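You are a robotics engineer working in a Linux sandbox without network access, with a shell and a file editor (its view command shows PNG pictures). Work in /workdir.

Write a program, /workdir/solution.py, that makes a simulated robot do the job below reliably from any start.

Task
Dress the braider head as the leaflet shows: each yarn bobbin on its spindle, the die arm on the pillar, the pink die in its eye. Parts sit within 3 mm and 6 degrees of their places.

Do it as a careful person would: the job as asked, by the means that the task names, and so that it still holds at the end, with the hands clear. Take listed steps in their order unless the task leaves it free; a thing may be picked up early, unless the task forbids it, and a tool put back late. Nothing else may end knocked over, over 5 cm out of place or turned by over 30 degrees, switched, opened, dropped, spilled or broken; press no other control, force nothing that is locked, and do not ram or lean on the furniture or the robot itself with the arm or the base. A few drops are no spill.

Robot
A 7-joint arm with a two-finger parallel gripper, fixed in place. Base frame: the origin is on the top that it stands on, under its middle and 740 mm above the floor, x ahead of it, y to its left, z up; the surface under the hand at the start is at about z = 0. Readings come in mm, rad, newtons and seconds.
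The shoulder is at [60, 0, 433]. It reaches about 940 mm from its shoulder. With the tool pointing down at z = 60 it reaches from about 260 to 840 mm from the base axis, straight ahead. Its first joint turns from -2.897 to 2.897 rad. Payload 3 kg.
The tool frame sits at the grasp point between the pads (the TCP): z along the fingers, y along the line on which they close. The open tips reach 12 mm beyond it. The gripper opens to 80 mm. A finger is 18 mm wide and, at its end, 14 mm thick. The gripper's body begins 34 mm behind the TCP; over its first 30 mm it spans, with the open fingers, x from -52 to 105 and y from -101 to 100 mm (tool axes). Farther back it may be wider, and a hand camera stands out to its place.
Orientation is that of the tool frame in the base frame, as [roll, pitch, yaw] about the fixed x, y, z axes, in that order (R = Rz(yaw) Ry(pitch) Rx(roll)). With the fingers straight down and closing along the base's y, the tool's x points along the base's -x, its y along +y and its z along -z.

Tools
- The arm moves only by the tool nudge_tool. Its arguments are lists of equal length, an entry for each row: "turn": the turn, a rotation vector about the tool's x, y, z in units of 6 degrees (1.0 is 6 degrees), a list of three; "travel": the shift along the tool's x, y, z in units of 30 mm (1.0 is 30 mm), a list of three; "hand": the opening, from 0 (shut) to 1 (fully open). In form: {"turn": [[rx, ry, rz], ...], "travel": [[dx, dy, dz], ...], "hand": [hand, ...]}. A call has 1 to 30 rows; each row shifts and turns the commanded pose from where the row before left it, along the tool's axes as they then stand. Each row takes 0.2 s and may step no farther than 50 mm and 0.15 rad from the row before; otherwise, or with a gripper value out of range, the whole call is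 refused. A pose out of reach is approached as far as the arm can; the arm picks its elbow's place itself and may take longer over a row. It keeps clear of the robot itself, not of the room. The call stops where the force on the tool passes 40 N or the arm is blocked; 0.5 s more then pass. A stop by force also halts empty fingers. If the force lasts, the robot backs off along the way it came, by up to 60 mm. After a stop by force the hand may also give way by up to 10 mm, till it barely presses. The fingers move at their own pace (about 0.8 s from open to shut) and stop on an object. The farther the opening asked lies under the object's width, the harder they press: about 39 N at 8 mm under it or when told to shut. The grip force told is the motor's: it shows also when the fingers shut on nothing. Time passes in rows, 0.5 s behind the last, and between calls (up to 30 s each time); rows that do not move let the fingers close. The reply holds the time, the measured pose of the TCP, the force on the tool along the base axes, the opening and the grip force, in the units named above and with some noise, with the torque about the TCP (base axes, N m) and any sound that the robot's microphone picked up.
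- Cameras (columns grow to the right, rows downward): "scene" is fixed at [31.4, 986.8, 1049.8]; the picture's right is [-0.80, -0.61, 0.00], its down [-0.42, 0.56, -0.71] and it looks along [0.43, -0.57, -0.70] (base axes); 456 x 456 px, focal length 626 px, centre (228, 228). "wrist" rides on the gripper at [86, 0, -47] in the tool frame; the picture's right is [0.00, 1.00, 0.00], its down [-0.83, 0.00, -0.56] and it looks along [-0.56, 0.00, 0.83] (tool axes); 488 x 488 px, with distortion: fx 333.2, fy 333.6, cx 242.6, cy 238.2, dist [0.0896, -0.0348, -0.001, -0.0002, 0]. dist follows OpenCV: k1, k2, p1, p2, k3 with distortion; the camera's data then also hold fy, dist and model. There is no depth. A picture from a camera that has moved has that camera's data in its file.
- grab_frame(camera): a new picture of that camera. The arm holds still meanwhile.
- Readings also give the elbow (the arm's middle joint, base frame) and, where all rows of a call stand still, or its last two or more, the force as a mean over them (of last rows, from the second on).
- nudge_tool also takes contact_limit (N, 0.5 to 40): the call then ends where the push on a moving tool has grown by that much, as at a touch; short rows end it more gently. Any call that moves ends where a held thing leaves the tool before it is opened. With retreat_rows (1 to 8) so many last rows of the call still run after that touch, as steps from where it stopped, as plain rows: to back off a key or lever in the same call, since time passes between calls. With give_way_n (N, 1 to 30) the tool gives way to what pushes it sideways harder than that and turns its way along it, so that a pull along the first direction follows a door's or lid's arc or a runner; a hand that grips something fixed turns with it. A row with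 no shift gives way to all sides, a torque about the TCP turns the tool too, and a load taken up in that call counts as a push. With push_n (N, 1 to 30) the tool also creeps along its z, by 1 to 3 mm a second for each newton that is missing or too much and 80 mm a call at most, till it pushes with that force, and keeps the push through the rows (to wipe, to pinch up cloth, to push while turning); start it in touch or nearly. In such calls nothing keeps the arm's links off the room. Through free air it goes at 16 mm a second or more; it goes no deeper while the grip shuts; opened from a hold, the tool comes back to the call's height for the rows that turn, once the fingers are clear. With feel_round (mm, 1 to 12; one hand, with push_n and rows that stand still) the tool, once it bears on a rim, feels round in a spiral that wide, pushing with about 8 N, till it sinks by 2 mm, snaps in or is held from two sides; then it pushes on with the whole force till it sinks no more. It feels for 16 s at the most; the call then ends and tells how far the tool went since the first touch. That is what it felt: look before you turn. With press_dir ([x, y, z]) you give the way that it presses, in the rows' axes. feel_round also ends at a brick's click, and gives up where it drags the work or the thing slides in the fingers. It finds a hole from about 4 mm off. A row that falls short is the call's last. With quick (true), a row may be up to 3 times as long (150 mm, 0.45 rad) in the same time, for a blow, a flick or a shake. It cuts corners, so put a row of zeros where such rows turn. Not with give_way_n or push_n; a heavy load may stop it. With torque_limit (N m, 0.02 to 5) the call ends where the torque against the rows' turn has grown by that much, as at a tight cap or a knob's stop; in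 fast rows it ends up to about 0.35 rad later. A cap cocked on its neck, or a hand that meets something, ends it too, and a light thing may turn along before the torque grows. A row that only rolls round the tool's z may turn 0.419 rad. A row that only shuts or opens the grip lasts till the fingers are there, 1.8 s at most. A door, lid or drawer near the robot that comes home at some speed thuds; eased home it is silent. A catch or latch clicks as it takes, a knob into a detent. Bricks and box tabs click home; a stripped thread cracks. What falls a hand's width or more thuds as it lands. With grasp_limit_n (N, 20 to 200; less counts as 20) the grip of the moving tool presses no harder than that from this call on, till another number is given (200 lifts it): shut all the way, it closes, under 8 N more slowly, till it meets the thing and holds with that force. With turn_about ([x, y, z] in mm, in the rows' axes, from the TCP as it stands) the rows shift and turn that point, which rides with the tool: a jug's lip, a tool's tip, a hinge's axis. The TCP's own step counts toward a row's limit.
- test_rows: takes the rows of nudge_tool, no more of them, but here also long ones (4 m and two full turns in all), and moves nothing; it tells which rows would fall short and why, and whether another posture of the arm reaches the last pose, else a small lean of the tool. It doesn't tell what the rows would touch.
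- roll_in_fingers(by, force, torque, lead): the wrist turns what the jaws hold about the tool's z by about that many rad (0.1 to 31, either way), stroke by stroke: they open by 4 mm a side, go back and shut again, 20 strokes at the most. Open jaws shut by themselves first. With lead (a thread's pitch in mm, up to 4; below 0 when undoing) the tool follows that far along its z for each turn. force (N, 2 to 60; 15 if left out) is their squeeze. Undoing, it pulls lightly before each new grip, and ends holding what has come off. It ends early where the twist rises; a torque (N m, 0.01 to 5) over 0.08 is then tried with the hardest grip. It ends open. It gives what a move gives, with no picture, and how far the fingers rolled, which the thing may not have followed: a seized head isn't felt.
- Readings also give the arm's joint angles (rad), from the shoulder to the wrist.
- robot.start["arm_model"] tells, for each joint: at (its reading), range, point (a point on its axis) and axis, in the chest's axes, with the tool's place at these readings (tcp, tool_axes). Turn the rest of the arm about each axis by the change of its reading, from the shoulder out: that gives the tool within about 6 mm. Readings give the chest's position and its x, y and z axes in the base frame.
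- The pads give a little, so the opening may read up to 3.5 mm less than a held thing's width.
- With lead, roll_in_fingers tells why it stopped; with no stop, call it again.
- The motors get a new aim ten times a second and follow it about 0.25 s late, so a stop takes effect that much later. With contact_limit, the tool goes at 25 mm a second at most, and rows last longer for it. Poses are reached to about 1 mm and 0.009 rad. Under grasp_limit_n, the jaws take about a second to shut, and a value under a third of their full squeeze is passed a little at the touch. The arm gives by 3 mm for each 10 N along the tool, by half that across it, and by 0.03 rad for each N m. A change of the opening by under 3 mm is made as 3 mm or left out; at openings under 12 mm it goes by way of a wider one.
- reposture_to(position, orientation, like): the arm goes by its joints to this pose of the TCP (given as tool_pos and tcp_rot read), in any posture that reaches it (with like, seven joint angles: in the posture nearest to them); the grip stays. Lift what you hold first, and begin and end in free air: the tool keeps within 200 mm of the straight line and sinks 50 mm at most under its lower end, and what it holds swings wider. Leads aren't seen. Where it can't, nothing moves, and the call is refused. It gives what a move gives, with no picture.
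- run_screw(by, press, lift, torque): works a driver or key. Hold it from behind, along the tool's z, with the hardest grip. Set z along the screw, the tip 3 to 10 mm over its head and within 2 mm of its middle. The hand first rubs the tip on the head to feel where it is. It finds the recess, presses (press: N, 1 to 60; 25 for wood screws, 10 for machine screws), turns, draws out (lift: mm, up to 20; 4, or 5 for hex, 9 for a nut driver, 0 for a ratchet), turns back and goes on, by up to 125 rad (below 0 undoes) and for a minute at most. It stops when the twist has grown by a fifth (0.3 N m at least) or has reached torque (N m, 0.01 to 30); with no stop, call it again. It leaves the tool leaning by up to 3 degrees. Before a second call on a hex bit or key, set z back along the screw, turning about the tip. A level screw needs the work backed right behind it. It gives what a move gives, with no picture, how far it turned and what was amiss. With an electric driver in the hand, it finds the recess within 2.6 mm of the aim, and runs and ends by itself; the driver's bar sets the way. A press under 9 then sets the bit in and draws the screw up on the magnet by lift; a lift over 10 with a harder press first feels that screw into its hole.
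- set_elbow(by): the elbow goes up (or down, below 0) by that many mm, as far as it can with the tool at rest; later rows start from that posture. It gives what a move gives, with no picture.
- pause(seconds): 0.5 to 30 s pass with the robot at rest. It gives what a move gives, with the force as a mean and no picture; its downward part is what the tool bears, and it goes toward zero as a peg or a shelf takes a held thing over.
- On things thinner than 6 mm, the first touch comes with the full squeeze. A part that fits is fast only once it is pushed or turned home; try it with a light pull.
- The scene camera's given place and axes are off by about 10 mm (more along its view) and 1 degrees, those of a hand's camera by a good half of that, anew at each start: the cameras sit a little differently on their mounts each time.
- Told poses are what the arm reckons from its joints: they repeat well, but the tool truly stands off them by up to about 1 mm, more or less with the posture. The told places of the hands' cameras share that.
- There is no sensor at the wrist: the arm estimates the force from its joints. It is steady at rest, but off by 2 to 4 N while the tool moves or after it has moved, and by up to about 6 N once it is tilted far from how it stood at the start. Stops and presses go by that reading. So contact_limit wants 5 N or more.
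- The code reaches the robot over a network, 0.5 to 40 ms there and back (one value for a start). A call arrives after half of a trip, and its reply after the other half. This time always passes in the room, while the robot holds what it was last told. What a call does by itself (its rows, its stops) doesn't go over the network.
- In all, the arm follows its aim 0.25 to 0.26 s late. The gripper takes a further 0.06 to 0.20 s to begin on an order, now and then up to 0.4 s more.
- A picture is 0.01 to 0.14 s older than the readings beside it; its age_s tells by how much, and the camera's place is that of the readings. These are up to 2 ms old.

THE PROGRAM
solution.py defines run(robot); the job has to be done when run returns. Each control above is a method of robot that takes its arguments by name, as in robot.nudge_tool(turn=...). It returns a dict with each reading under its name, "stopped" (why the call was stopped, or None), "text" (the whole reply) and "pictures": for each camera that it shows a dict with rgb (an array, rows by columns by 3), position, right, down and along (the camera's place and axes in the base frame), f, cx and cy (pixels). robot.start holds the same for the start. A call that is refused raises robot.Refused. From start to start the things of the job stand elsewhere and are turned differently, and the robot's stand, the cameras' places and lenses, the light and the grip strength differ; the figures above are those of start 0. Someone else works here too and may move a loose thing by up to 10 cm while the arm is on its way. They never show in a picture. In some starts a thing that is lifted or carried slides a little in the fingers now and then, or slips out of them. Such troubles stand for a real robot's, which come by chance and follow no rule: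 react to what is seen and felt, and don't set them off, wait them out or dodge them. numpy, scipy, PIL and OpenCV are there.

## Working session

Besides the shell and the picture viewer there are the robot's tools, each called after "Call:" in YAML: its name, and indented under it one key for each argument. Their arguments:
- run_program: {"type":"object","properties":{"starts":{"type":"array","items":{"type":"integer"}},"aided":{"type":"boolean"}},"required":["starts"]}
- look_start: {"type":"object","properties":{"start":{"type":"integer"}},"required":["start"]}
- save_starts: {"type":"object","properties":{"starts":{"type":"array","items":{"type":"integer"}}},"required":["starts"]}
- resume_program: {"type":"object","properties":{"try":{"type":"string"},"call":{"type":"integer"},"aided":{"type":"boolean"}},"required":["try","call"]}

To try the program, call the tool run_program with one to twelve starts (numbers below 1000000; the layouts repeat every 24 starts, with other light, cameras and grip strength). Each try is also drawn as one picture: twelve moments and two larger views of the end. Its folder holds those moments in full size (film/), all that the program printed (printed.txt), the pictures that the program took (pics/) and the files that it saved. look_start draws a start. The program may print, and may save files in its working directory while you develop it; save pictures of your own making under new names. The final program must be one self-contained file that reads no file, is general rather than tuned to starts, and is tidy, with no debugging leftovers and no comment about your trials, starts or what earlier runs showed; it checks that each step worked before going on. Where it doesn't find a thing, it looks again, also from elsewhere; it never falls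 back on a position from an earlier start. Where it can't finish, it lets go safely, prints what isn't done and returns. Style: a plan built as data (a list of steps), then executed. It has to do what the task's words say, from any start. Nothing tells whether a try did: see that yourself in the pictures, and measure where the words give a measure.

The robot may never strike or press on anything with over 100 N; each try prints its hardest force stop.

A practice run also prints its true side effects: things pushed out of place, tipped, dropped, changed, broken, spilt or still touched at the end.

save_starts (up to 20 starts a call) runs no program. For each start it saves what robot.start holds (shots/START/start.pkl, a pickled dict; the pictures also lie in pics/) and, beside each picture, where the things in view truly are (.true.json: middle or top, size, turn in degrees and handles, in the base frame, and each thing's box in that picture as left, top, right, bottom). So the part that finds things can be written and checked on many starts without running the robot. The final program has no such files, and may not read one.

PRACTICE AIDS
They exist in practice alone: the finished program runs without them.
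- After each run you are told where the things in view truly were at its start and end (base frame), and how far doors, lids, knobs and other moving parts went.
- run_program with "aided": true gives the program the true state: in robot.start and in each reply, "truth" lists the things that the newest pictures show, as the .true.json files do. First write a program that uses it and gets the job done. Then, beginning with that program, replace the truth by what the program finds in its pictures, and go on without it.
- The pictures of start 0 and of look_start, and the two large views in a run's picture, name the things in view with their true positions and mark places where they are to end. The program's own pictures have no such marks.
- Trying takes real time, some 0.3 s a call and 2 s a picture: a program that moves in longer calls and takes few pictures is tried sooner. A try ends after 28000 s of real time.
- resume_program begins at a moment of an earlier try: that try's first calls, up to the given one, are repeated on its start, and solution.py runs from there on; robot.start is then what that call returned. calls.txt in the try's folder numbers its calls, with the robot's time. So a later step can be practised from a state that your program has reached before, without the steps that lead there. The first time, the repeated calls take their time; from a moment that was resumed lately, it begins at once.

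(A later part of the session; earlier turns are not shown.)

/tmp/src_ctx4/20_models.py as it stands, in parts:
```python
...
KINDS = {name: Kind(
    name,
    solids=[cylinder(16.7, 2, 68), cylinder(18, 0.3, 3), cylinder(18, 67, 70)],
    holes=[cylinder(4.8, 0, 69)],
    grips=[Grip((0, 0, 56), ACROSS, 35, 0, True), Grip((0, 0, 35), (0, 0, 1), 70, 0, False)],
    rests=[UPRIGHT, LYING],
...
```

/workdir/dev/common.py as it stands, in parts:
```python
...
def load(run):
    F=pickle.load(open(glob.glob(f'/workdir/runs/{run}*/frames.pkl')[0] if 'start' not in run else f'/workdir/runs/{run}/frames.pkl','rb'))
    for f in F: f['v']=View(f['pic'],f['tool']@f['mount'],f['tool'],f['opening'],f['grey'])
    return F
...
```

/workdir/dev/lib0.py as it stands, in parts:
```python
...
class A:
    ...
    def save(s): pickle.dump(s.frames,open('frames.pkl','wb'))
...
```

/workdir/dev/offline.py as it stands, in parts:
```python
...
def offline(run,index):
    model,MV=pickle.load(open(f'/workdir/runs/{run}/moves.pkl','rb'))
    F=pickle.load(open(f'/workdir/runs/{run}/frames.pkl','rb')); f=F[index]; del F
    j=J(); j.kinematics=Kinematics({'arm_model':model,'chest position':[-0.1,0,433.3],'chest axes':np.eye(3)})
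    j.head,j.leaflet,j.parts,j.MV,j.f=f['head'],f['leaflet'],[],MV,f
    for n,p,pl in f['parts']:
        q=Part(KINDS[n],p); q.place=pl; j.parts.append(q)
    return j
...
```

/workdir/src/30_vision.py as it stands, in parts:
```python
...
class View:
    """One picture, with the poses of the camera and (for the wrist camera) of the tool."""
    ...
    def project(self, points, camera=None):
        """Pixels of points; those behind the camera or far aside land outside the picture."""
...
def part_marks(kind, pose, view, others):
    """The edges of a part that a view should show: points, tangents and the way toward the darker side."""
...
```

View /workdir/runs/028_start106/film.png

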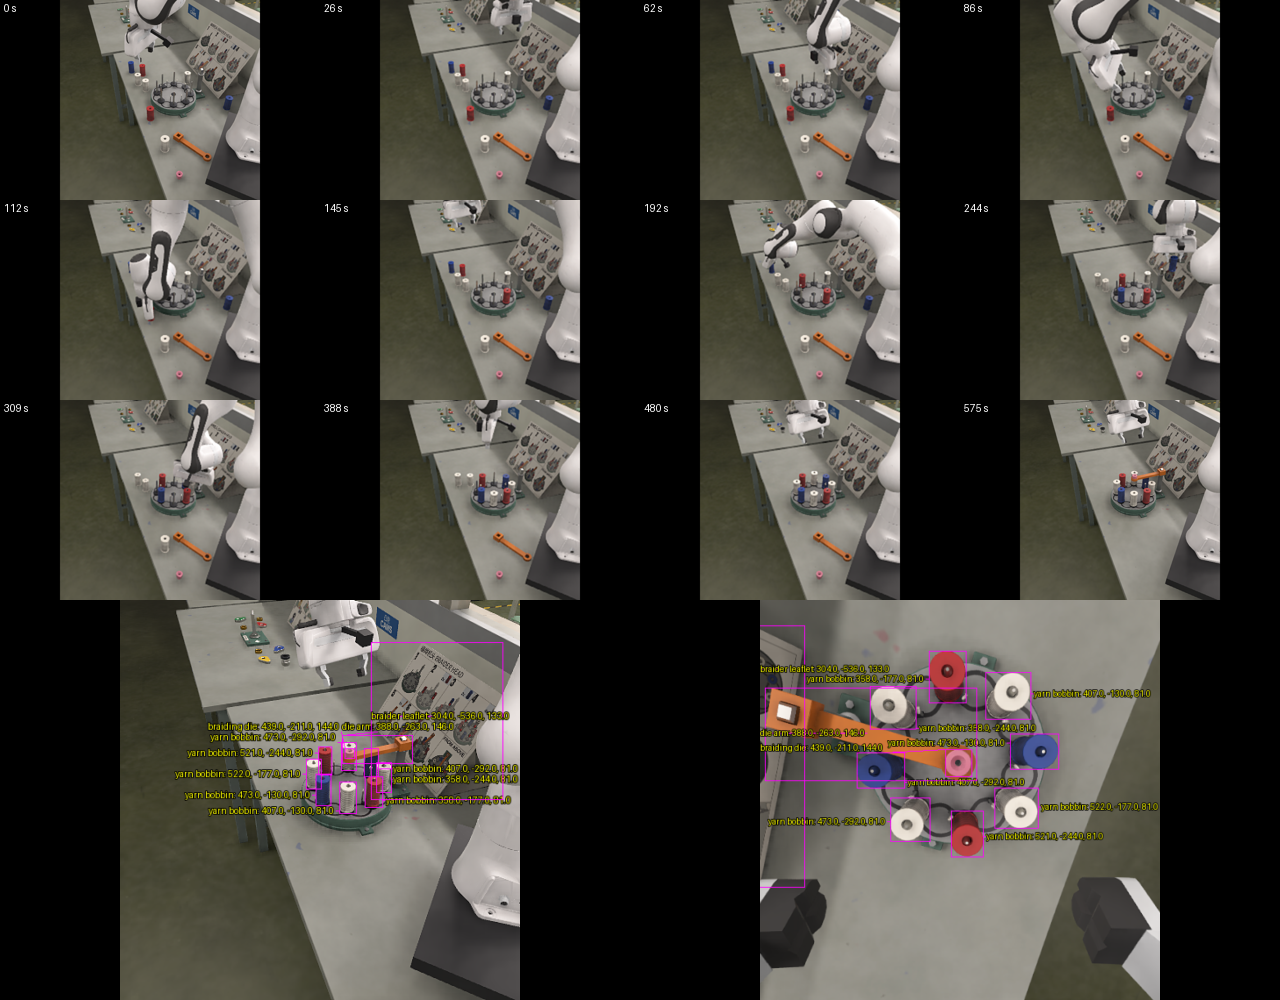

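Call:
run_program:
  starts: [120,121,122,123,124,125,126,127,128,129,130,131]

```text
start 120: the program ran to its end; ended at 604 s after 367 calls; force stops 1, the hardest at 40 N; side effects: none; picture: runs/029_start120/film.png
truly, at the start (base frame, mm): yarn bobbin middle [905.0, 156.0, 35.0], turned -1.0 degrees; yarn bobbin middle [638.0, 104.0, 35.0], turned 150.0 degrees; yarn bobbin middle [605.0, 218.0, 35.0], turned 27.0 degrees; yarn bobbin middle [725.0, 329.0, 35.0], turned -136.0 degrees; yarn bobbin middle [492.0, 325.0, 35.0], turned -171.0 degrees; yarn bobbin middle [778.0, 147.0, 35.0], turned -34.0 degrees; yarn bobbin middle [592.0, 291.0, 35.0], turned -97.0 degrees; yarn bobbin middle [277.0, 328.0, 35.0], turned -95.0 degrees; die arm middle [309.0, -48.0, 12.0], turned -8.0 degrees; braiding die middle [201.0, 175.0, 14.0], turned 7.0 degrees
truly, at the end (base frame, mm): yarn bobbin middle [491.0, 196.0, 81.0], turned 89.0 degrees; yarn bobbin middle [376.0, 81.0, 81.0], turned 166.0 degrees; yarn bobbin middle [444.0, 81.0, 81.0], turned 13.0 degrees; yarn bobbin middle [444.0, 244.0, 81.0], turned -136.0 degrees; yarn bobbin middle [329.0, 128.0, 81.0], turned -167.0 degrees; yarn bobbin middle [491.0, 128.0, 81.0], turned -33.0 degrees; yarn bobbin middle [377.0, 244.0, 81.0], turned -22.0 degrees; yarn bobbin middle [328.0, 196.0, 81.0], turned -109.0 degrees; die arm middle [410.0, 89.0, 146.0], turned -180.0 degrees; braiding die middle [410.0, 162.0, 144.0], turned -23.0 degrees

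start 121: the program ran to its end; ended at 637 s after 422 calls; force stops 0; side effects: none; picture: runs/029_start121/film.png
truly, at the start (base frame, mm): yarn bobbin middle [285.0, -726.0, 35.0], turned -52.0 degrees; yarn bobbin middle [293.0, -632.0, 35.0], turned 44.0 degrees; yarn bobbin middle [378.0, -311.0, 35.0], turned 82.0 degrees; yarn bobbin middle [403.0, -580.0, 35.0], turned -47.0 degrees; yarn bobbin middle [380.0, -210.0, 35.0], turned 53.0 degrees; yarn bobbin middle [377.0, -784.0, 35.0], turned 140.0 degrees; yarn bobbin middle [201.0, -770.0, 35.0], turned -129.0 degrees; yarn bobbin middle [376.0, -437.0, 35.0], turned -26.0 degrees; die arm middle [240.0, -168.0, 12.0], turned -114.0 degrees; braiding die middle [89.0, -272.0, 14.0], turned 143.0 degrees; braider leaflet middle [-25.0, -664.0, 133.0], turned 101.0 degrees
truly, at the end (base frame, mm): yarn bobbin middle [245.0, -541.0, 81.0], turned -52.0 degrees; yarn bobbin middle [131.0, -426.0, 81.0], turned 13.0 degrees; yarn bobbin middle [293.0, -426.0, 81.0], turned 64.0 degrees; yarn bobbin middle [294.0, -494.0, 81.0], turned -44.0 degrees; yarn bobbin middle [178.0, -378.0, 81.0], turned 82.0 degrees; yarn bobbin middle [178.0, -542.0, 81.0], turned -10.0 degrees; yarn bobbin middle [130.0, -494.0, 81.0], turned -158.0 degrees; yarn bobbin middle [246.0, -379.0, 81.0], turned 78.0 degrees; die arm middle [138.0, -460.0, 146.0], turned 90.0 degrees; braiding die middle [212.0, -460.0, 144.0], turned 159.0 degrees; braider leaflet middle [-25.0, -664.0, 133.0], turned 101.0 degrees
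Setback at the spindle 2: stopped in row 18: the held thing left the tool; the commanded pose is now the measured one
Setback at the spindle 1: the white bobbin is no longer where it was
Setback at the spindle 1: stopped in row 7: the held thing left the tool; the commanded pose is now the measured one

start 122: the program ran to its end; ended at 602 s after 392 calls; force stops 0; side effects: none; picture: runs/029_start122/film.png
truly, at the start (base frame, mm): yarn bobbin middle [394.0, -788.0, 35.0], turned -122.0 degrees; yarn bobbin middle [237.0, -599.0, 35.0], turned -10.0 degrees; yarn bobbin middle [426.0, -406.0, 35.0], turned -77.0 degrees; yarn bobbin middle [314.0, -627.0, 35.0], turned -128.0 degrees; yarn bobbin middle [320.0, -18.0, 35.0], turned -61.0 degrees; yarn bobbin middle [189.0, -703.0, 35.0], turned 95.0 degrees; yarn bobbin middle [425.0, -673.0, 35.0], turned -10.0 degrees; yarn bobbin middle [379.0, -232.0, 35.0], turned 24.0 degrees; die arm middle [234.0, -132.0, 12.0], turned -110.0 degrees; braiding die middle [308.0, -254.0, 14.0], turned -51.0 degrees
truly, at the end (base frame, mm): yarn bobbin middle [296.0, -492.0, 81.0], turned 59.0 degrees; yarn bobbin middle [229.0, -491.0, 81.0], turned 9.0 degrees; yarn bobbin middle [344.0, -376.0, 81.0], turned -85.0 degrees; yarn bobbin middle [344.0, -444.0, 81.0], turned -106.0 degrees; yarn bobbin middle [228.0, -328.0, 81.0], turned -105.0 degrees; yarn bobbin middle [181.0, -376.0, 81.0], turned 100.0 degrees; yarn bobbin middle [180.0, -444.0, 81.0], turned -22.0 degrees; yarn bobbin middle [296.0, -329.0, 81.0], turned 13.0 degrees; die arm middle [188.0, -410.0, 146.0], turned 90.0 degrees; braiding die middle [262.0, -410.0, 144.0], turned -60.0 degrees
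Setback at the spindle 2: the red bobbin is no longer where it was
Setback at the spindle 4: stopped in row 12: the held thing left the tool; the commanded pose is now the measured one

start 123: the program ran to its end; ended at 573 s after 358 calls; force stops 0; side effects: none; picture: runs/029_start123/film.png
truly, at the start (base frame, mm): yarn bobbin middle [366.0, -215.0, 35.0], turned 93.0 degrees; yarn bobbin middle [568.0, -639.0, 35.0], turned -134.0 degrees; yarn bobbin middle [126.0, -353.0, 35.0], turned 52.0 degrees; yarn bobbin middle [641.0, -542.0, 35.0], turned -16.0 degrees; yarn bobbin middle [329.0, -139.0, 35.0], turned -44.0 degrees; yarn bobbin middle [486.0, -491.0, 35.0], turned 161.0 degrees; yarn bobbin middle [484.0, -699.0, 35.0], turned 49.0 degrees; yarn bobbin middle [235.0, -142.0, 35.0], turned -138.0 degrees; die arm middle [66.0, -284.0, 12.0], turned -20.0 degrees; braiding die middle [265.0, -52.0, 14.0], turned -157.0 degrees
truly, at the end (base frame, mm): yarn bobbin middle [415.0, -421.0, 81.0], turned 103.0 degrees; yarn bobbin middle [252.0, -421.0, 81.0], turned -143.0 degrees; yarn bobbin middle [367.0, -306.0, 81.0], turned 137.0 degrees; yarn bobbin middle [415.0, -355.0, 81.0], turned -22.0 degrees; yarn bobbin middle [252.0, -354.0, 81.0], turned -177.0 degrees; yarn bobbin middle [368.0, -469.0, 81.0], turned 68.0 degrees; yarn bobbin middle [301.0, -469.0, 81.0], turned -97.0 degrees; yarn bobbin middle [299.0, -306.0, 81.0], turned -145.0 degrees; die arm middle [282.0, -440.0, 146.0], turned 135.0 degrees; braiding die middle [334.0, -388.0, 144.0], turned 159.0 degrees; braider leaflet middle [326.0, -799.0, 133.0], turned 138.0 degrees
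Setback at the spindle 2: the red bobbin is no longer where it was

start 124: the program ran to its end; ended at 571 s after 354 calls; force stops 0; side effects: none; picture: runs/029_start124/film.png
truly, at the start (base frame, mm): yarn bobbin middle [710.0, 113.0, 35.0], turned 43.0 degrees; yarn bobbin middle [624.0, 308.0, 35.0], turned 157.0 degrees; yarn bobbin middle [231.0, 277.0, 35.0], turned 60.0 degrees; yarn bobbin middle [805.0, 114.0, 35.0], turned 54.0 degrees; yarn bobbin middle [291.0, 124.0, 35.0], turned -149.0 degrees; yarn bobbin middle [675.0, 238.0, 35.0], turned -124.0 degrees; yarn bobbin middle [804.0, 190.0, 35.0], turned 112.0 degrees; yarn bobbin middle [447.0, 322.0, 35.0], turned -22.0 degrees; die arm middle [340.0, 10.0, 12.0], turned -79.0 degrees; braiding die middle [359.0, 152.0, 14.0], turned -161.0 degrees; braider leaflet middle [709.0, -111.0, 133.0], turned -164.0 degrees
truly, at the end (base frame, mm): yarn bobbin middle [591.0, 196.0, 81.0], turned 79.0 degrees; yarn bobbin middle [544.0, 244.0, 81.0], turned 104.0 degrees; yarn bobbin middle [476.0, 243.0, 81.0], turned 40.0 degrees; yarn bobbin middle [592.0, 129.0, 81.0], turned 57.0 degrees; yarn bobbin middle [429.0, 128.0, 81.0], turned 123.0 degrees; yarn bobbin middle [477.0, 81.0, 81.0], turned 124.0 degrees; yarn bobbin middle [544.0, 81.0, 81.0], turned 89.0 degrees; yarn bobbin middle [429.0, 196.0, 81.0], turned -29.0 degrees; die arm middle [510.0, 89.0, 146.0], turned 180.0 degrees; braiding die middle [510.0, 162.0, 144.0], turned -160.0 degrees; braider leaflet middle [709.0, -111.0, 133.0], turned -164.0 degrees

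start 125: the program ran to its end; ended at 575 s after 358 calls; force stops 0; side effects: none; picture: runs/029_start125/film.png
truly, at the start (base frame, mm): yarn bobbin middle [623.0, -377.0, 35.0], turned 132.0 degrees; yarn bobbin middle [619.0, -507.0, 35.0], turned 37.0 degrees; yarn bobbin middle [343.0, -118.0, 35.0], turned 45.0 degrees; yarn bobbin middle [661.0, -450.0, 35.0], turned 17.0 degrees; yarn bobbin middle [266.0, 37.0, 35.0], turned -143.0 degrees; yarn bobbin middle [532.0, -464.0, 35.0], turned -97.0 degrees; yarn bobbin middle [731.0, -437.0, 35.0], turned 43.0 degrees; yarn bobbin middle [386.0, -20.0, 35.0], turned -38.0 degrees; die arm middle [552.0, -143.0, 12.0], turned 35.0 degrees; braiding die middle [275.0, -167.0, 14.0], turned -138.0 degrees
truly, at the end (base frame, mm): yarn bobbin middle [522.0, -315.0, 81.0], turned 89.0 degrees; yarn bobbin middle [473.0, -363.0, 81.0], turned 34.0 degrees; yarn bobbin middle [474.0, -201.0, 81.0], turned 32.0 degrees; yarn bobbin middle [522.0, -248.0, 81.0], turned 38.0 degrees; yarn bobbin middle [358.0, -248.0, 81.0], turned 86.0 degrees; yarn bobbin middle [359.0, -315.0, 81.0], turned -82.0 degrees; yarn bobbin middle [406.0, -364.0, 81.0], turned 142.0 degrees; yarn bobbin middle [406.0, -200.0, 81.0], turned -73.0 degrees; die arm middle [388.0, -333.0, 146.0], turned 135.0 degrees; braiding die middle [439.0, -282.0, 144.0], turned -138.0 degrees
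Setback at the spindle 7: stopped in row 10: the held thing left the tool; the commanded pose is now the measured one

start 126: the program ran to its end; ended at 565 s after 364 calls; force stops 0; side effects: none; picture: runs/029_start126/film.png
truly, at the start (base frame, mm): yarn bobbin middle [599.0, 336.0, 35.0], turned 117.0 degrees; yarn bobbin middle [806.0, 259.0, 35.0], turned 13.0 degrees; yarn bobbin middle [358.0, 76.0, 35.0], turned 1.0 degrees; yarn bobbin middle [836.0, 338.0, 35.0], turned -171.0 degrees; yarn bobbin middle [295.0, 170.0, 35.0], turned 101.0 degrees; yarn bobbin middle [652.0, 154.0, 35.0], turned 135.0 degrees; yarn bobbin middle [707.0, 353.0, 35.0], turned -22.0 degrees; yarn bobbin middle [308.0, 255.0, 35.0], turned -7.0 degrees; die arm middle [390.0, 377.0, 12.0], turned -65.0 degrees; braiding die middle [256.0, 308.0, 14.0], turned -7.0 degrees; braider leaflet middle [623.0, -108.0, 133.0], turned -174.0 degrees
truly, at the end (base frame, mm): yarn bobbin middle [541.0, 246.0, 81.0], turned 114.0 degrees; yarn bobbin middle [542.0, 178.0, 81.0], turned -81.0 degrees; yarn bobbin middle [493.0, 131.0, 81.0], turned -44.0 degrees; yarn bobbin middle [493.0, 294.0, 81.0], turned 128.0 degrees; yarn bobbin middle [378.0, 179.0, 81.0], turned 85.0 degrees; yarn bobbin middle [427.0, 131.0, 81.0], turned 158.0 degrees; yarn bobbin middle [426.0, 294.0, 81.0], turned -4.0 degrees; yarn bobbin middle [378.0, 246.0, 81.0], turned 84.0 degrees; die arm middle [460.0, 138.0, 146.0], turned 180.0 degrees; braiding die middle [460.0, 212.0, 144.0], turned -55.0 degrees; braider leaflet middle [623.0, -108.0, 133.0], turned -174.0 degrees
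Setback at the eye: stopped in row 4: the held thing left the tool; the commanded pose is now the measured one

start 127: the program ran to its end; ended at 577 s after 362 calls; force stops 0; side effects: none; picture: runs/029_start127/film.png
truly, at the start (base frame, mm): yarn bobbin middle [416.0, 428.0, 35.0], turned 130.0 degrees; yarn bobbin middle [846.0, 338.0, 35.0], turned 32.0 degrees; yarn bobbin middle [319.0, 448.0, 35.0], turned 37.0 degrees; yarn bobbin middle [598.0, 199.0, 35.0], turned 92.0 degrees; yarn bobbin middle [35.0, 319.0, 35.0], turned 61.0 degrees; yarn bobbin middle [514.0, 415.0, 35.0], turned -159.0 degrees; yarn bobbin middle [592.0, 433.0, 35.0], turned -66.0 degrees; yarn bobbin middle [219.0, 459.0, 35.0], turned -67.0 degrees; die arm middle [190.0, 336.0, 12.0], turned 62.0 degrees; braiding die middle [243.0, 222.0, 14.0], turned -178.0 degrees; braider leaflet middle [711.0, 3.0, 133.0], turned -175.0 degrees
truly, at the end (base frame, mm): yarn bobbin middle [491.0, 296.0, 81.0], turned 102.0 degrees; yarn bobbin middle [492.0, 229.0, 81.0], turned -117.0 degrees; yarn bobbin middle [376.0, 343.0, 81.0], turned 35.0 degrees; yarn bobbin middle [376.0, 181.0, 81.0], turned 107.0 degrees; yarn bobbin middle [329.0, 229.0, 81.0], turned 21.0 degrees; yarn bobbin middle [444.0, 343.0, 81.0], turned 126.0 degrees; yarn bobbin middle [444.0, 181.0, 81.0], turned -82.0 degrees; yarn bobbin middle [328.0, 296.0, 81.0], turned -99.0 degrees; die arm middle [410.0, 188.0, 146.0], turned 180.0 degrees; braiding die middle [411.0, 262.0, 144.0], turned 167.0 degrees
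Setback at the spindle 6: the red bobbin is no longer where it was

start 128: the program ran to its end; ended at 1525 s after 1098 calls; force stops 0; side effects: none; picture: runs/029_start128/film.png
truly, at the start (base frame, mm): yarn bobbin middle [809.0, -394.0, 35.0], turned -159.0 degrees; yarn bobbin middle [630.0, -173.0, 35.0], turned 117.0 degrees; yarn bobbin middle [348.0, -31.0, 35.0], turned 101.0 degrees; yarn bobbin middle [743.0, -514.0, 35.0], turned 73.0 degrees; yarn bobbin middle [311.0, 153.0, 35.0], turned 128.0 degrees; yarn bobbin middle [438.0, -357.0, 35.0], turned -106.0 degrees; yarn bobbin middle [746.0, -317.0, 35.0], turned 133.0 degrees; yarn bobbin middle [274.0, 52.0, 35.0], turned 75.0 degrees; die arm middle [151.0, -200.0, 12.0], turned -30.0 degrees; braiding die middle [255.0, 107.0, 14.0], turned 138.0 degrees
truly, at the end (base frame, mm): yarn bobbin middle [485.0, -209.0, 81.0], turned 95.0 degrees; yarn bobbin middle [486.0, -142.0, 81.0], turned 115.0 degrees; yarn bobbin middle [438.0, -95.0, 81.0], turned 99.0 degrees; yarn bobbin middle [438.0, -257.0, 81.0], turned -157.0 degrees; yarn bobbin middle [311.0, 153.0, 35.0], turned 128.0 degrees; yarn bobbin middle [323.0, -209.0, 81.0], turned -74.0 degrees; yarn bobbin middle [370.0, -257.0, 81.0], turned -147.0 degrees; yarn bobbin middle [371.0, -95.0, 81.0], turned 154.0 degrees; die arm middle [151.0, -200.0, 12.0], turned -30.0 degrees; braiding die middle [255.0, 107.0, 14.0], turned 138.0 degrees
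Setback at the spindle 2: the red bobbin is no longer where it was
Setback at the spindle 2: the red bobbin is no longer where it was
Setback at the spindle 2: the red bobbin is no longer where it was
Setback at the spindle 2: the red bobbin is no longer where it was
Setback at the spindle 2: the red bobbin is no longer where it was
Setback at the spindle 2: the red bobbin is no longer where it was
Setback at the spindle 2: the red bobbin is no longer where it was
Setback at the spindle 2: the red bobbin is no longer where it was
Setback at the spindle 2: the red bobbin is no longer where it was
Setback at the spindle 2: the red bobbin is no longer where it was
Setback at the spindle 8: the blue bobbin is no longer where it was
Setback at the spindle 8: the blue bobbin is no longer where it was
Setback at the spindle 3: stopped in row 18: the held thing left the tool; the commanded pose is now the measured one
Setback at the spindle 2: the red bobbin is no longer where it was
Setback at the spindle 2: the red bobbin is no longer where it was
Setback at the spindle 2: the red bobbin is no longer where it was
Setback at the spindle 2: the red bobbin is no longer where it was
Setback at the spindle 2: the red bobbin is no longer where it was
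Setback at the spindle 2: the red bobbin is no longer where it was
Setback at the spindle 2: the red bobbin is no longer where it was
Setback at the spindle 2: the red bobbin is no longer where it was
Setback at the spindle 2: the red bobbin is no longer where it was
Setback at the spindle 2: the red bobbin is no longer where it was
Setback at the spindle 2: the red bobbin is no longer where it was
Setback at the spindle 2: the red bobbin is no longer where it was
Setback at the spindle 2: the red bobbin is no longer where it was
Setback at the spindle 2: the red bobbin is no longer where it was
Setback at the spindle 2: the red bobbin is no longer where it was
Setback at the spindle 2: the red bobbin is no longer where it was
Setback at the spindle 2: the red bobbin is no longer where it was
Setback at the spindle 2: the red bobbin is no longer where it was
Setback at the spindle 2: the red bobbin is no longer where it was
Setback at the spindle 2: the red bobbin is no longer where it was
Not done: red bobbin at the spindle 2
Not done: die arm at the pillar
Not done: die at the eye

start 129: the program ran to its end; ended at 624 s after 385 calls; force stops 0; side effects: none; picture: runs/029_start129/film.png
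truly, at the start (base frame, mm): yarn bobbin middle [496.0, 135.0, 35.0], turned 144.0 degrees; yarn bobbin middle [595.0, 103.0, 35.0], turned 62.0 degrees; yarn bobbin middle [325.0, -3.0, 35.0], turned -80.0 degrees; yarn bobbin middle [914.0, 116.0, 35.0], turned -175.0 degrees; yarn bobbin middle [251.0, 118.0, 35.0], turned 152.0 degrees; yarn bobbin middle [807.0, -49.0, 35.0], turned -165.0 degrees; yarn bobbin middle [705.0, 34.0, 35.0], turned -130.0 degrees; yarn bobbin middle [314.0, -99.0, 35.0], turned -67.0 degrees; die arm middle [229.0, -153.0, 12.0], turned 12.0 degrees; braiding die middle [360.0, 122.0, 14.0], turned -16.0 degrees; braider leaflet middle [663.0, -352.0, 133.0], turned 177.0 degrees
truly, at the end (base frame, mm): yarn bobbin middle [592.0, -4.0, 81.0], turned 132.0 degrees; yarn bobbin middle [544.0, 43.0, 81.0], turned 109.0 degrees; yarn bobbin middle [477.0, 43.0, 81.0], turned -79.0 degrees; yarn bobbin middle [592.0, -72.0, 81.0], turned -79.0 degrees; yarn bobbin middle [429.0, -72.0, 81.0], turned 48.0 degrees; yarn bobbin middle [477.0, -119.0, 81.0], turned -175.0 degrees; yarn bobbin middle [544.0, -119.0, 81.0], turned -149.0 degrees; yarn bobbin middle [428.0, -5.0, 81.0], turned -53.0 degrees; die arm middle [510.0, -112.0, 146.0], turned -180.0 degrees; braiding die middle [510.0, -38.0, 144.0], turned -48.0 degrees; braider leaflet middle [663.0, -352.0, 133.0], turned 177.0 degrees

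start 130: the program ran to its end; ended at 565 s after 359 calls; force stops 0; side effects: none; picture: runs/029_start130/film.png
truly, at the start (base frame, mm): yarn bobbin middle [705.0, -349.0, 35.0], turned 124.0 degrees; yarn bobbin middle [611.0, -220.0, 35.0], turned -169.0 degrees; yarn bobbin middle [167.0, -272.0, 35.0], turned 47.0 degrees; yarn bobbin middle [679.0, -250.0, 35.0], turned -104.0 degrees; yarn bobbin middle [482.0, -30.0, 35.0], turned 3.0 degrees; yarn bobbin middle [430.0, -393.0, 35.0], turned -25.0 degrees; yarn bobbin middle [786.0, -348.0, 35.0], turned 42.0 degrees; yarn bobbin middle [345.0, 102.0, 35.0], turned 109.0 degrees; die arm middle [244.0, 46.0, 12.0], turned -106.0 degrees; braiding die middle [243.0, 196.0, 14.0], turned 128.0 degrees
truly, at the end (base frame, mm): yarn bobbin middle [522.0, -244.0, 81.0], turned 117.0 degrees; yarn bobbin middle [521.0, -177.0, 81.0], turned 154.0 degrees; yarn bobbin middle [406.0, -293.0, 81.0], turned 120.0 degrees; yarn bobbin middle [474.0, -292.0, 81.0], turned -111.0 degrees; yarn bobbin middle [359.0, -177.0, 81.0], turned -45.0 degrees; yarn bobbin middle [359.0, -244.0, 81.0], turned 161.0 degrees; yarn bobbin middle [473.0, -129.0, 81.0], turned -178.0 degrees; yarn bobbin middle [407.0, -130.0, 81.0], turned 70.0 degrees; die arm middle [388.0, -263.0, 146.0], turned 135.0 degrees; braiding die middle [440.0, -211.0, 144.0], turned 54.0 degrees; braider leaflet middle [304.0, -536.0, 133.0], turned 135.0 degrees
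Setback at the spindle 6: the red bobbin is no longer where it was

start 131: the program ran to its end; ended at 691 s after 459 calls; force stops 0; side effects: none; picture: runs/029_start131/film.png
truly, at the start (base frame, mm): yarn bobbin middle [850.0, 314.0, 35.0], turned -16.0 degrees; yarn bobbin middle [750.0, 290.0, 35.0], turned 92.0 degrees; yarn bobbin middle [249.0, 312.0, 35.0], turned -67.0 degrees; yarn bobbin middle [620.0, 302.0, 35.0], turned 11.0 degrees; yarn bobbin middle [446.0, 325.0, 35.0], turned -160.0 degrees; yarn bobbin middle [680.0, 229.0, 35.0], turned 73.0 degrees; yarn bobbin middle [683.0, 129.0, 35.0], turned 41.0 degrees; yarn bobbin middle [296.0, 220.0, 35.0], turned 115.0 degrees; die arm middle [288.0, -2.0, 12.0], turned -81.0 degrees; braiding die middle [326.0, 295.0, 14.0], turned 145.0 degrees
truly, at the end (base frame, mm): yarn bobbin middle [592.0, 196.0, 81.0], turned 153.0 degrees; yarn bobbin middle [591.0, 128.0, 81.0], turned 77.0 degrees; yarn bobbin middle [477.0, 244.0, 81.0], turned -96.0 degrees; yarn bobbin middle [544.0, 244.0, 81.0], turned -63.0 degrees; yarn bobbin middle [428.0, 128.0, 81.0], turned 170.0 degrees; yarn bobbin middle [477.0, 82.0, 81.0], turned 58.0 degrees; yarn bobbin middle [543.0, 81.0, 81.0], turned 42.0 degrees; yarn bobbin middle [428.0, 195.0, 81.0], turned 101.0 degrees; die arm middle [510.0, 89.0, 146.0], turned -180.0 degrees; braiding die middle [510.0, 162.0, 144.0], turned 115.0 degrees
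Setback at the spindle 6: the arm fell short of its aim
Setback at the pillar: stopped in row 8: the held thing left the tool; the commanded pose is now the measured one
Setback at the pillar: stopped in row 14: the held thing left the tool; the commanded pose is now the measured one
```

```bash
cd /workdir; grep -n "STEP\|SETBACK\|fit q\|noticed\|picture\|^head" runs/029_start128/log.txt | sed -n 1,70p | cut -c1-220
```

```text
5:  picture 0
9:  picture 1
12:  picture 2
15:  picture 3
18:  picture 4
21:  picture 5
24:  picture 6
32:head [ 403.2 -175.7    2.5] -0.06 mount [ 80.    4.  -49.3] [-459.8 -472.5 1516.1] q=0.93
36:  picture 7
39:  picture 8
44:  picture 9
49:  picture 10
54:  picture 11
59:  picture 12
71:head [ 403.5 -175.5    2.8] -135.04 mount [ 78.4   4.2 -50.7] [-455.8 -468.7 1516.7] q=0.80
72:  noticed ['blue [346, -30, 35]', 'white[630, -173, 35]', 'white[437, -359, 35]']
73:  noticed ['blue [346, -31, 35]', 'white[630, -173, 35]', 'white[437, -359, 35]']
74:  noticed ['blue [346, -31, 35]', 'white[630, -173, 35]', 'white[437, -357, 35]']
78:  picture 13
79:  noticed ['blue [348, -32, 35]', 'white[630, -173, 35]', 'white[437, -357, 35]', 'red b[311, 153, 35]', 'white[274, 51, 35]', 'die[254, 106, 14]']
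82:  picture 14
83:  noticed ['blue [347, -30, 35]', 'white[630, -173, 35]', 'white[437, -357, 35]', 'red b[311, 153, 35]', 'white[274, 54, 35]', 'die[254, 109, 14]', 'die a[150, -200, 8]']
86:  picture 15
87:  noticed ['blue [347, -30, 35]', 'white[629, -171, 35]', 'white[437, -357, 35]', 'red b[311, 153, 35]', 'white[274, 54, 35]', 'die[254, 109, 14]', 'die a[150, -200, 8]', 'red b[809, -395, 35]', 'blue [745, -317, 35]'
88:STEP Step(part='red bobbin', place='spindle 2', needs=())
91:  picture 16
92:  noticed ['blue [347, -33, 35]', 'white[629, -171, 35]', 'white[437, -357, 35]', 'red b[311, 152, 35]', 'white[273, 51, 35]', 'die[254, 106, 14]', 'die a[150, -200, 8]', 'red b[809, -395, 35]', 'blue [745, -317, 35]'
95:  picture 17
96:  fit q=0.01 moved [0.9 1.9 0.1] red bobbin [311.6 154.3  35.1] tilt 0.1
97:SETBACK in attempt the red bobbin is no longer where it was
104:  picture 18
105:  noticed ['blue [348, -33, 35]', 'white[629, -171, 35]', 'white[437, -357, 35]', 'white[274, 50, 35]', 'die[254, 106, 14]', 'die a[150, -200, 8]', 'red b[809, -395, 35]', 'blue [745, -317, 35]', 'white[743, -516, 35
109:  picture 19
110:  fit q=0.00 moved [0. 0. 0.] red bobbin [ 322.2 -141.8   83.8] tilt 0.0
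111:  fit q=0.00 moved [0. 0. 0.] red bobbin [ 322.2 -141.8   90.8] tilt 0.0
112:  fit q=0.00 moved [0. 0. 0.] red bobbin [ 322.2 -141.8   97.8] tilt 0.0
113:  fit q=0.00 moved [0. 0. 0.] red bobbin [ 322.2 -141.8  104.8] tilt 0.0
114:  fit q=0.00 moved [0. 0. 0.] red bobbin [ 322.2 -141.8  111.8] tilt 0.0
115:  fit q=0.00 moved [0. 0. 0.] red bobbin [ 322.2 -141.8  118.8] tilt 0.0
116:  fit q=0.00 moved [0. 0. 0.] red bobbin [ 322.2 -141.8  125.8] tilt 0.0
117:  fit q=0.00 moved [0. 0. 0.] red bobbin [ 322.2 -141.8  132.8] tilt 0.0
118:  fit q=0.00 moved [0. 0. 0.] red bobbin [ 322.2 -141.8  139.8] tilt 0.0
119:  fit q=0.00 moved [0. 0. 0.] red bobbin [ 322.2 -141.8  146.8] tilt 0.0
120:  fit q=0.00 moved [0. 0. 0.] red bobbin [ 322.2 -141.8  153.8] tilt 0.0
121:  fit q=0.00 moved [0. 0. 0.] red bobbin [ 322.2 -141.8  160.8] tilt 0.0
126:  picture 20
127:  fit q=0.00 moved [0. 0. 0.] red bobbin [ 322.2 -141.8   83.8] tilt 0.0
128:  fit q=0.00 moved [0. 0. 0.] red bobbin [ 322.2 -141.8   90.8] tilt 0.0
129:  fit q=0.00 moved [0. 0. 0.] red bobbin [ 322.2 -141.8   97.8] tilt 0.0
130:  fit q=0.00 moved [0. 0. 0.] red bobbin [ 322.2 -141.8  104.8] tilt 0.0
131:  fit q=0.00 moved [0. 0. 0.] red bobbin [ 322.2 -141.8  111.8] tilt 0.0
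132:  fit q=0.00 moved [0. 0. 0.] red bobbin [ 322.2 -141.8  118.8] tilt 0.0
133:  fit q=0.00 moved [0. 0. 0.] red bobbin [ 322.2 -141.8  125.8] tilt 0.0
134:  fit q=0.00 moved [0. 0. 0.] red bobbin [ 322.2 -141.8  132.8] tilt 0.0
135:  fit q=0.00 moved [0. 0. 0.] red bobbin [ 322.2 -141.8  139.8] tilt 0.0
136:  fit q=0.00 moved [0. 0. 0.] red bobbin [ 322.2 -141.8  146.8] tilt 0.0
137:  fit q=0.00 moved [0. 0. 0.] red bobbin [ 322.2 -141.8  153.8] tilt 0.0
138:  fit q=0.00 moved [0. 0. 0.] red bobbin [ 322.2 -141.8  160.8] tilt 0.0
139:STEP Step(part='red bobbin', place='spindle 2', needs=())
143:  picture 21
144:  noticed ['blue [348, -33, 35]', 'white[629, -171, 35]', 'white[437, -357, 35]', 'white[274, 50, 35]', 'die[254, 106, 14]', 'die a[150, -200, 8]', 'red b[809, -395, 35]', 'blue [745, -317, 35]', 'white[743, -516, 35
147:  picture 22
148:  fit q=0.07 moved [0.9 2.1 0.1] red bobbin [311.6 154.5  35.1] tilt 0.1
149:SETBACK in attempt the red bobbin is no longer where it was
156:  picture 23
157:  noticed ['blue [348, -33, 35]', 'white[629, -171, 35]', 'white[437, -357, 35]', 'white[274, 50, 35]', 'die[254, 106, 14]', 'die a[150, -200, 8]', 'red b[809, -395, 35]', 'blue [745, -317, 35]', 'white[743, -516, 35
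161:  picture 24
162:  fit q=0.00 moved [0. 0. 0.] red bobbin [ 322.2 -141.8   83.8] tilt 0.0
163:  fit q=0.00 moved [0. 0. 0.] red bobbin [ 322.2 -141.8   90.8] tilt 0.0
164:  fit q=0.00 moved [0. 0. 0.] red bobbin [ 322.2 -141.8   97.8] tilt 0.0
```

```bash
cd /workdir; grep -n -B12 -A8 "40 N\|passes\|passed" runs/029_start120/log.txt | cut -c1-260 | head -60; echo ------; grep -n -B14 -A6 "fell short" runs/029_start131/log.txt | cut -c1-260 | head -50; cat dev/offline.py
```

```text
249-  picture 38
250-    184 nudge 29  t=302 [376.7  80.9 194.9] F [-2.2  0.4 -1.8] o 34.3 42.7 q [ 0.5 -0.1 -0.3  3.  -0.1  0.2  1.1]  
251-  picture 39
252-  fit q=0.72 moved [ 0.1 -0.7 -0.2] white bobbin [638.3 103.7  34.9] tilt 0.6
253-  fit q=0.78 moved [ 0.1 -0.8  0.3] white bobbin [638.3 103.6  35.5] tilt 1.5
254-  fit q=0.71 moved [-0.5  0.9  0.8] white bobbin [376.   81.7 174.4] tilt 0.9
255-  fit q=0.74 moved [-0.7  1.  -0.2] white bobbin [375.9  81.9 173.5] tilt 1.0
256-  fit q=0.79 moved [ 0.2 -0.7 -0.5] white bobbin [638.2 103.9  35.2] tilt 0.7
257-  hold [ 0.8  0.  56.1] [ 90.  155.9  -0.1] NOW white bobbin [376.2  81.5 173.8] tilt 0.3
258-    186 nudge 4  t=304 [376.7  80.7 188.5] F [-2.  -0.1 -2.1] o 34.3 43.0 q [ 0.5 -0.  -0.3  3.  -0.   0.2  1.1]  
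259-    187 nudge 12 {'contact_limit': 8} t=307 [376.6  80.4 172.7] F [-2.8 -1.1 -2.8] o 34.3 43.0 q [ 0.5  0.  -0.2  2.9  0.1  0.2  1. ]  
260-    188 nudge 16 {'contact_limit': 8} t=310 [376.9  81.  108.3] F [-2.7  0.  -2. ] o 34.3 43.0 q [ 0.3  0.3  0.1  2.9  0.3 -0.1  0.8]  
261:    189 nudge 7 {'contact_limit': 8} t=312 [376.9  80.8 102.2] F [-2.3  1.   9.4] o 34.3 43.1 q [ 0.3  0.4  0.1  2.9  0.3 -0.1  0.8] stopped in row 7: the force on the tool passed its limit at 40 N (the readings are from after the stop); the commanded pose
262-    190 nudge 1  t=314 [376.9  80.8 102.1] F [-2.6  0.6 -2. ] o 57.3 0.0 q [ 0.3  0.4  0.1  2.9  0.3 -0.1  0.8]  
263-    191 nudge 2  t=314 [376.9  80.8 102.2] F [-2.6  0.6 -1.9] o 57.3 0.0 q [ 0.3  0.4  0.1  2.9  0.3 -0.1  0.8]  
264-    192 nudge 7  t=316 [376.5  80.9 162.1] F [-2.  -1.  -0.7] o 57.3 0.1 q [ 0.5  0.1 -0.2  2.9  0.2  0.1  0.9]  
265-  picture 40
266-  fit q=0.82 moved [ 0.   0.3 -0.1] white bobbin [376.1  81.2  80.9] tilt 0.3
267-STEP Step(part='white bobbin', place='spindle 3', needs=())
268-    195 nudge 9  t=319 [428.5  93.7 334.7] F [-1.4 -0.4 -2.1] o 57.3 0.0 q [ 0.5 -0.4 -0.3  2.7 -0.1  0.8  1.1]  
269-    196 nudge 1  t=320 [428.5  93.8 334.7] F [-1.2 -0.5 -1.9] o 80.0 0.0 q [ 0.5 -0.4 -0.3  2.7 -0.1  0.8  1.1]  
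------
115-    81 nudge 2  t=130 [428.1 127.9 102.3] F [1.4 1.3 0.3] o 56.6 0.0 q [ 0.4  0.4 -0.1  2.6  0.1  0.3 -0.2]  
116-    82 nudge 7  t=132 [427.3 127.3 159.8] F [ 3.4  2.8 -0.3] o 56.6 0.0 q [ 0.5  0.2 -0.1  2.7  0.   0.4 -0.2]  
117-  picture 20
118-  fit q=0.83 moved [-0.5  0.  -0.4] red bobbin [428.1 128.4  80.8] tilt 0.3
119-STEP Step(part='red bobbin', place='spindle 6', needs=())
120-    85 nudge 8  t=134 [427.9 126.9 335.7] F [ 1.3  2.9 -0.4] o 56.6 0.1 q [ 0.4 -0.3 -0.1  2.6 -0.1  0.9 -0.1]  
121-    86 nudge 1  t=135 [427.9 126.9 335.6] F [ 1.4  2.9 -0.4] o 79.8 0.0 q [ 0.4 -0.3 -0.1  2.6 -0.1  0.9 -0.1]  
122-    87 nudge 2  t=136 [427.9 126.9 335.6] F [ 1.4  2.9 -0.4] o 79.8 0.1 q [ 0.4 -0.3 -0.1  2.6 -0.1  0.9 -0.1]  
123-    88 repos 0  t=139 [760.2 278.7 335. ] F [2.5 1.8 0.8] o 79.8 0.0 q [ 0.4  0.8 -0.   1.2  0.   1.2 -0. ]  
124-    89 nudge 4  t=141 [760.1 278.8 335.1] F [2.7 1.8 0.4] o 79.8 0.1 q [ 0.4  0.8 -0.   1.2  0.   1.2 -0. ]  
125-  picture 21
126-  noticed ['blue [682, 130, 35]', 'white[680, 229, 35]', 'white[619, 303, 35]', 'white[749, 290, 35]', 'die[326, 294, 14]', 'blue [249, 312, 35]', 'white[296, 221, 35]', 'die a[288, -2, 8]', 'red b[850, 314, 35]']
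127-  moves 21 ['4.6/32/0/35', '5.1/32/0/35', '5.2/32/0/35']
128-    92 nudge 29  t=145 [795.  292.8 245.4] F [2.6 2.1 0.5] o 56.6 0.1 q [ 0.4  1.3  0.   0.4 -0.2  1.5 -1.1]  ['out of reach, approached as far as the arm can: row 12 (row 12: the arm is stretched; short by 5.0 mm and 0.052 rad)']
129:SETBACK in attempt the arm fell short of its aim
130-RECOVER
131-    93 test_rows would fall short: row 1 (row 1: the arm is stretched; short by 56.0 mm and 0.0 rad; another posture of the arm reaches the last pose)
132-    94 test_rows would fall short: row 1 (row 1: the arm is stretched; short by 56.0 mm and 0.0 rad; another posture of the arm reaches the last pose)
133-    95 test_rows would fall short: row 1 (row 1: the arm is stretched; short by 56.0 mm and 0.0 rad; another posture of the arm reaches the last pose)
134-    96 test_rows would fall short: row 1, 2 (row 1: the arm is stretched; short by 56.0 mm and 0.0 rad; another posture of the arm reaches the last pose)
135-    97 test_rows would fall short: row 1 (row 1: the arm is stretched; short by 56.0 mm and 0.0 rad; another posture of the arm reaches the last pose)
exec(open('/workdir/dev/common.py').read())
class J(Job):
    def __init__(s): pass
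def offline(run,index):
    model,MV=pickle.load(open(f'/workdir/runs/{run}/moves.pkl','rb'))
    F=pickle.load(open(f'/workdir/runs/{run}/frames.pkl','rb')); f=F[index]; del F
    j=J(); j.kinematics=Kinematics({'arm_model':model,'chest position':[-0.1,0,433.3],'chest axes':np.eye(3)})
    j.head,j.leaflet,j.parts,j.MV,j.f=f['head'],f['leaflet'],[],MV,f
    for n,p,pl in f['parts']:
        q=Part(KINDS[n],p); q.place=pl; j.parts.append(q)
    return j
def mapimg(j,marks=(),lo=(-100,-450),hi=(1000,650)):
    R=j.planner().relief; H=R.levels[0]
    a=R.cells(np.array(lo,float)); b=R.cells(np.array(hi,float))
    im=np.uint8(np.where(H>0,200-np.minimum(H,180),255))[a[0]:b[0],a[1]:b[1]]
    im=cv2.cvtColor(im,cv2.COLOR_GRAY2RGB)
    for p,c in marks:
        cv2.circle(im,(int((p[1]-lo[1])/2),int((p[0]-lo[0])/2)),3,c,-1)
    return im[::-1,::-1].copy()
```

```bash
cd /workdir; cat dev/common.py; sed -n 1,100p runs/029_start128/log.txt | cut -c1-200 | grep -v "^    *[0-9]* repos\|nudge"; python3 - <<'P'
exec(open('/workdir/dev/offline.py').read())
F=pickle.load(open('/workdir/runs/029_start128/frames.pkl','rb'))
from PIL import Image
ims=[np.uint8(F[i]['pic']['rgb']).copy() for i in (16,17)]
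for im,i in zip(ims,(16,17)):
    f=F[i]; v=View(f['pic'],f['tool']@f['mount'],f['tool'],f['opening'],f['grey'])
    for n,p,pl in f['parts']:
        if n=='red bobbin':
            pts,_,_=part_marks(KINDS[n],p,v,[])
            for q in v.project(pts) if len(pts) else []: cv2.circle(im,tuple(np.int32(q)),0,(0,255,0),-1)
Image.fromarray(np.hstack(ims)).resize((1464,732)).save('/tmp/a.png')
P
```

```text
import glob,pickle,json,sys,time
exec(''.join(open(f).read() for f in sorted(glob.glob('/workdir/src/*.py'))))
np.set_printoptions(precision=2,suppress=True,linewidth=170)
def slant(poses): return np.arccos(np.clip(-np.array(poses)[..., 2, 2], -1, 1))
def rpose(r): return frame(r['tool_pos'],Rotation.from_euler('xyz',r['tcp_rot']).as_rotvec())
def overlay(view,pts,col=(0,255,0),im=None,s=2):
    if im is None: im=cv2.resize(view.raw.astype(np.uint8),None,fx=s,fy=s,interpolation=cv2.INTER_CUBIC)
    if len(pts):
        for u,v in (view.project(np.asarray(pts))+.5)*s-.5: cv2.circle(im,(int(round(u*8)),int(round(v*8))),6,col,-1,cv2.LINE_AA,3)
    return im
def wire(view,solids,col=(0,255,0),im=None,s=2,gap=4):
    P=np.vstack([q.edges(view.eye,gap)[0] for q in solids]); P=P[view.shows(P,solids)]
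    return overlay(view,P,col,im,s)
def sheet(ims,n=3,path='/tmp/m.png',size=None):
    if size: ims=[cv2.resize(i,(size,size),interpolation=cv2.INTER_AREA) for i in ims]
    ims=list(ims)+[np.zeros_like(ims[0])]*(-len(ims)%n)
    cv2.imwrite(path,np.vstack([np.hstack(ims[i:i+n]) for i in range(0,len(ims),n)])[...,::-1])
def draw_fit(kind,pose,view,others=(),im=None,s=2,col=(0,255,0)):
    return overlay(view,part_marks(kind,pose,view,others)[0],col,im,s)
def load(run):
    F=pickle.load(open(glob.glob(f'/workdir/runs/{run}*/frames.pkl')[0] if 'start' not in run else f'/workdir/runs/{run}/frames.pkl','rb'))
    for f in F: f['v']=View(f['pic'],f['tool']@f['mount'],f['tool'],f['opening'],f['grey'])
    return F
def fitpic(f,s=2,crop=False):
    v=f['v']; im=overlay(v,[],s=s)
    for name,p0,p1,q in f.get('fits',[]):
        draw_fit(KINDS[name],p1,v,(),im,s)
        if crop:
            uv=v.project(np.vstack([x.rims(4)[0] for x in moved(KINDS[name].solids,p1)]))*s; c=(uv.min(0)+uv.max(0))/2; h=int(np.ptp(uv,axis=0).max()/2+20)
            im=cv2.getRectSubPix(im,(2*h,2*h),tuple(np.clip(c,0,488*s-1)))
    return im
spot_head [ 419.5 -175.5] 8.5
  picture 0
spot_head [ 399. -176.] 8.3
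  picture 1
  picture 2
  picture 3
  picture 4
  picture 5
  picture 6
spot_head [ 398.5 -174. ] 8.3
spot_head [ 398.5 -171.5] 8.7
spot_head [ 398.5 -176.5] 7.6
spot_head [ 411.  -181.5] 8.6
spot_head [ 401. -179.] 8.3
spot_head [ 406.  -186.5] 7.7
spot_head [ 401. -179.] 5.9
head [ 403.2 -175.7    2.5] -0.06 mount [ 80.    4.  -49.3] [-459.8 -472.5 1516.1] q=0.93
pillar lead 0.37
  picture 7
  picture 8
leaflet [ 299.7 -613.3    2.5] 133 score 2.81 [286. 240.   0.] []
  picture 9
  picture 10
  picture 11
  picture 12
spot_head [ 402.7 -176.2] 8.3
spot_head [ 405.2 -173.7] 8.7
spot_head [ 400.2 -178.7] 7.6
spot_head [ 405.2 -178.7] 8.6
spot_head [ 402.7 -176.2] 8.2
spot_head [ 402.7 -181.2] 7.7
spot_head [ 402.7 -176.2] 5.8
spot_head [ 405.2 -178.7] 6.7
spot_head [ 402.7 -176.2] 7.4
spot_head [ 402.7 -173.7] 6.6
spot_head [ 407.7 -171.2] 6.5
head [ 403.5 -175.5    2.8] -135.04 mount [ 78.4   4.2 -50.7] [-455.8 -468.7 1516.7] q=0.80
  noticed ['blue [346, -30, 35]', 'white[630, -173, 35]', 'white[437, -359, 35]']
  noticed ['blue [346, -31, 35]', 'white[630, -173, 35]', 'white[437, -359, 35]']
  noticed ['blue [346, -31, 35]', 'white[630, -173, 35]', 'white[437, -357, 35]']
  picture 13
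  noticed ['blue [348, -32, 35]', 'white[630, -173, 35]', 'white[437, -357, 35]', 'red b[311, 153, 35]', 'white[274, 51, 35]', 'die[254, 106, 14]']
  picture 14
  noticed ['blue [347, -30, 35]', 'white[630, -173, 35]', 'white[437, -357, 35]', 'red b[311, 153, 35]', 'white[274, 54, 35]', 'die[254, 109, 14]', 'die a[150, -200, 8]']
  picture 15
  noticed ['blue [347, -30, 35]', 'white[629, -171, 35]', 'white[437, -357, 35]', 'red b[311, 153, 35]', 'white[274, 54, 35]', 'die[254, 109, 14]', 'die a[150, -200, 8]', 'red b[809, -395, 35]', 'blue
STEP Step(part='red bobbin', place='spindle 2', needs=())
  picture 16
  noticed ['blue [347, -33, 35]', 'white[629, -171, 35]', 'white[437, -357, 35]', 'red b[311, 152, 35]', 'white[273, 51, 35]', 'die[254, 106, 14]', 'die a[150, -200, 8]', 'red b[809, -395, 35]', 'blue
  moves 382 ['4.3/16/0/35', '4.3/16/0/35', '4.4/16/0/35']
  picture 17
  fit q=0.01 moved [0.9 1.9 0.1] red bobbin [311.6 154.3  35.1] tilt 0.1
SETBACK in attempt the red bobbin is no longer where it was
RECOVER
```

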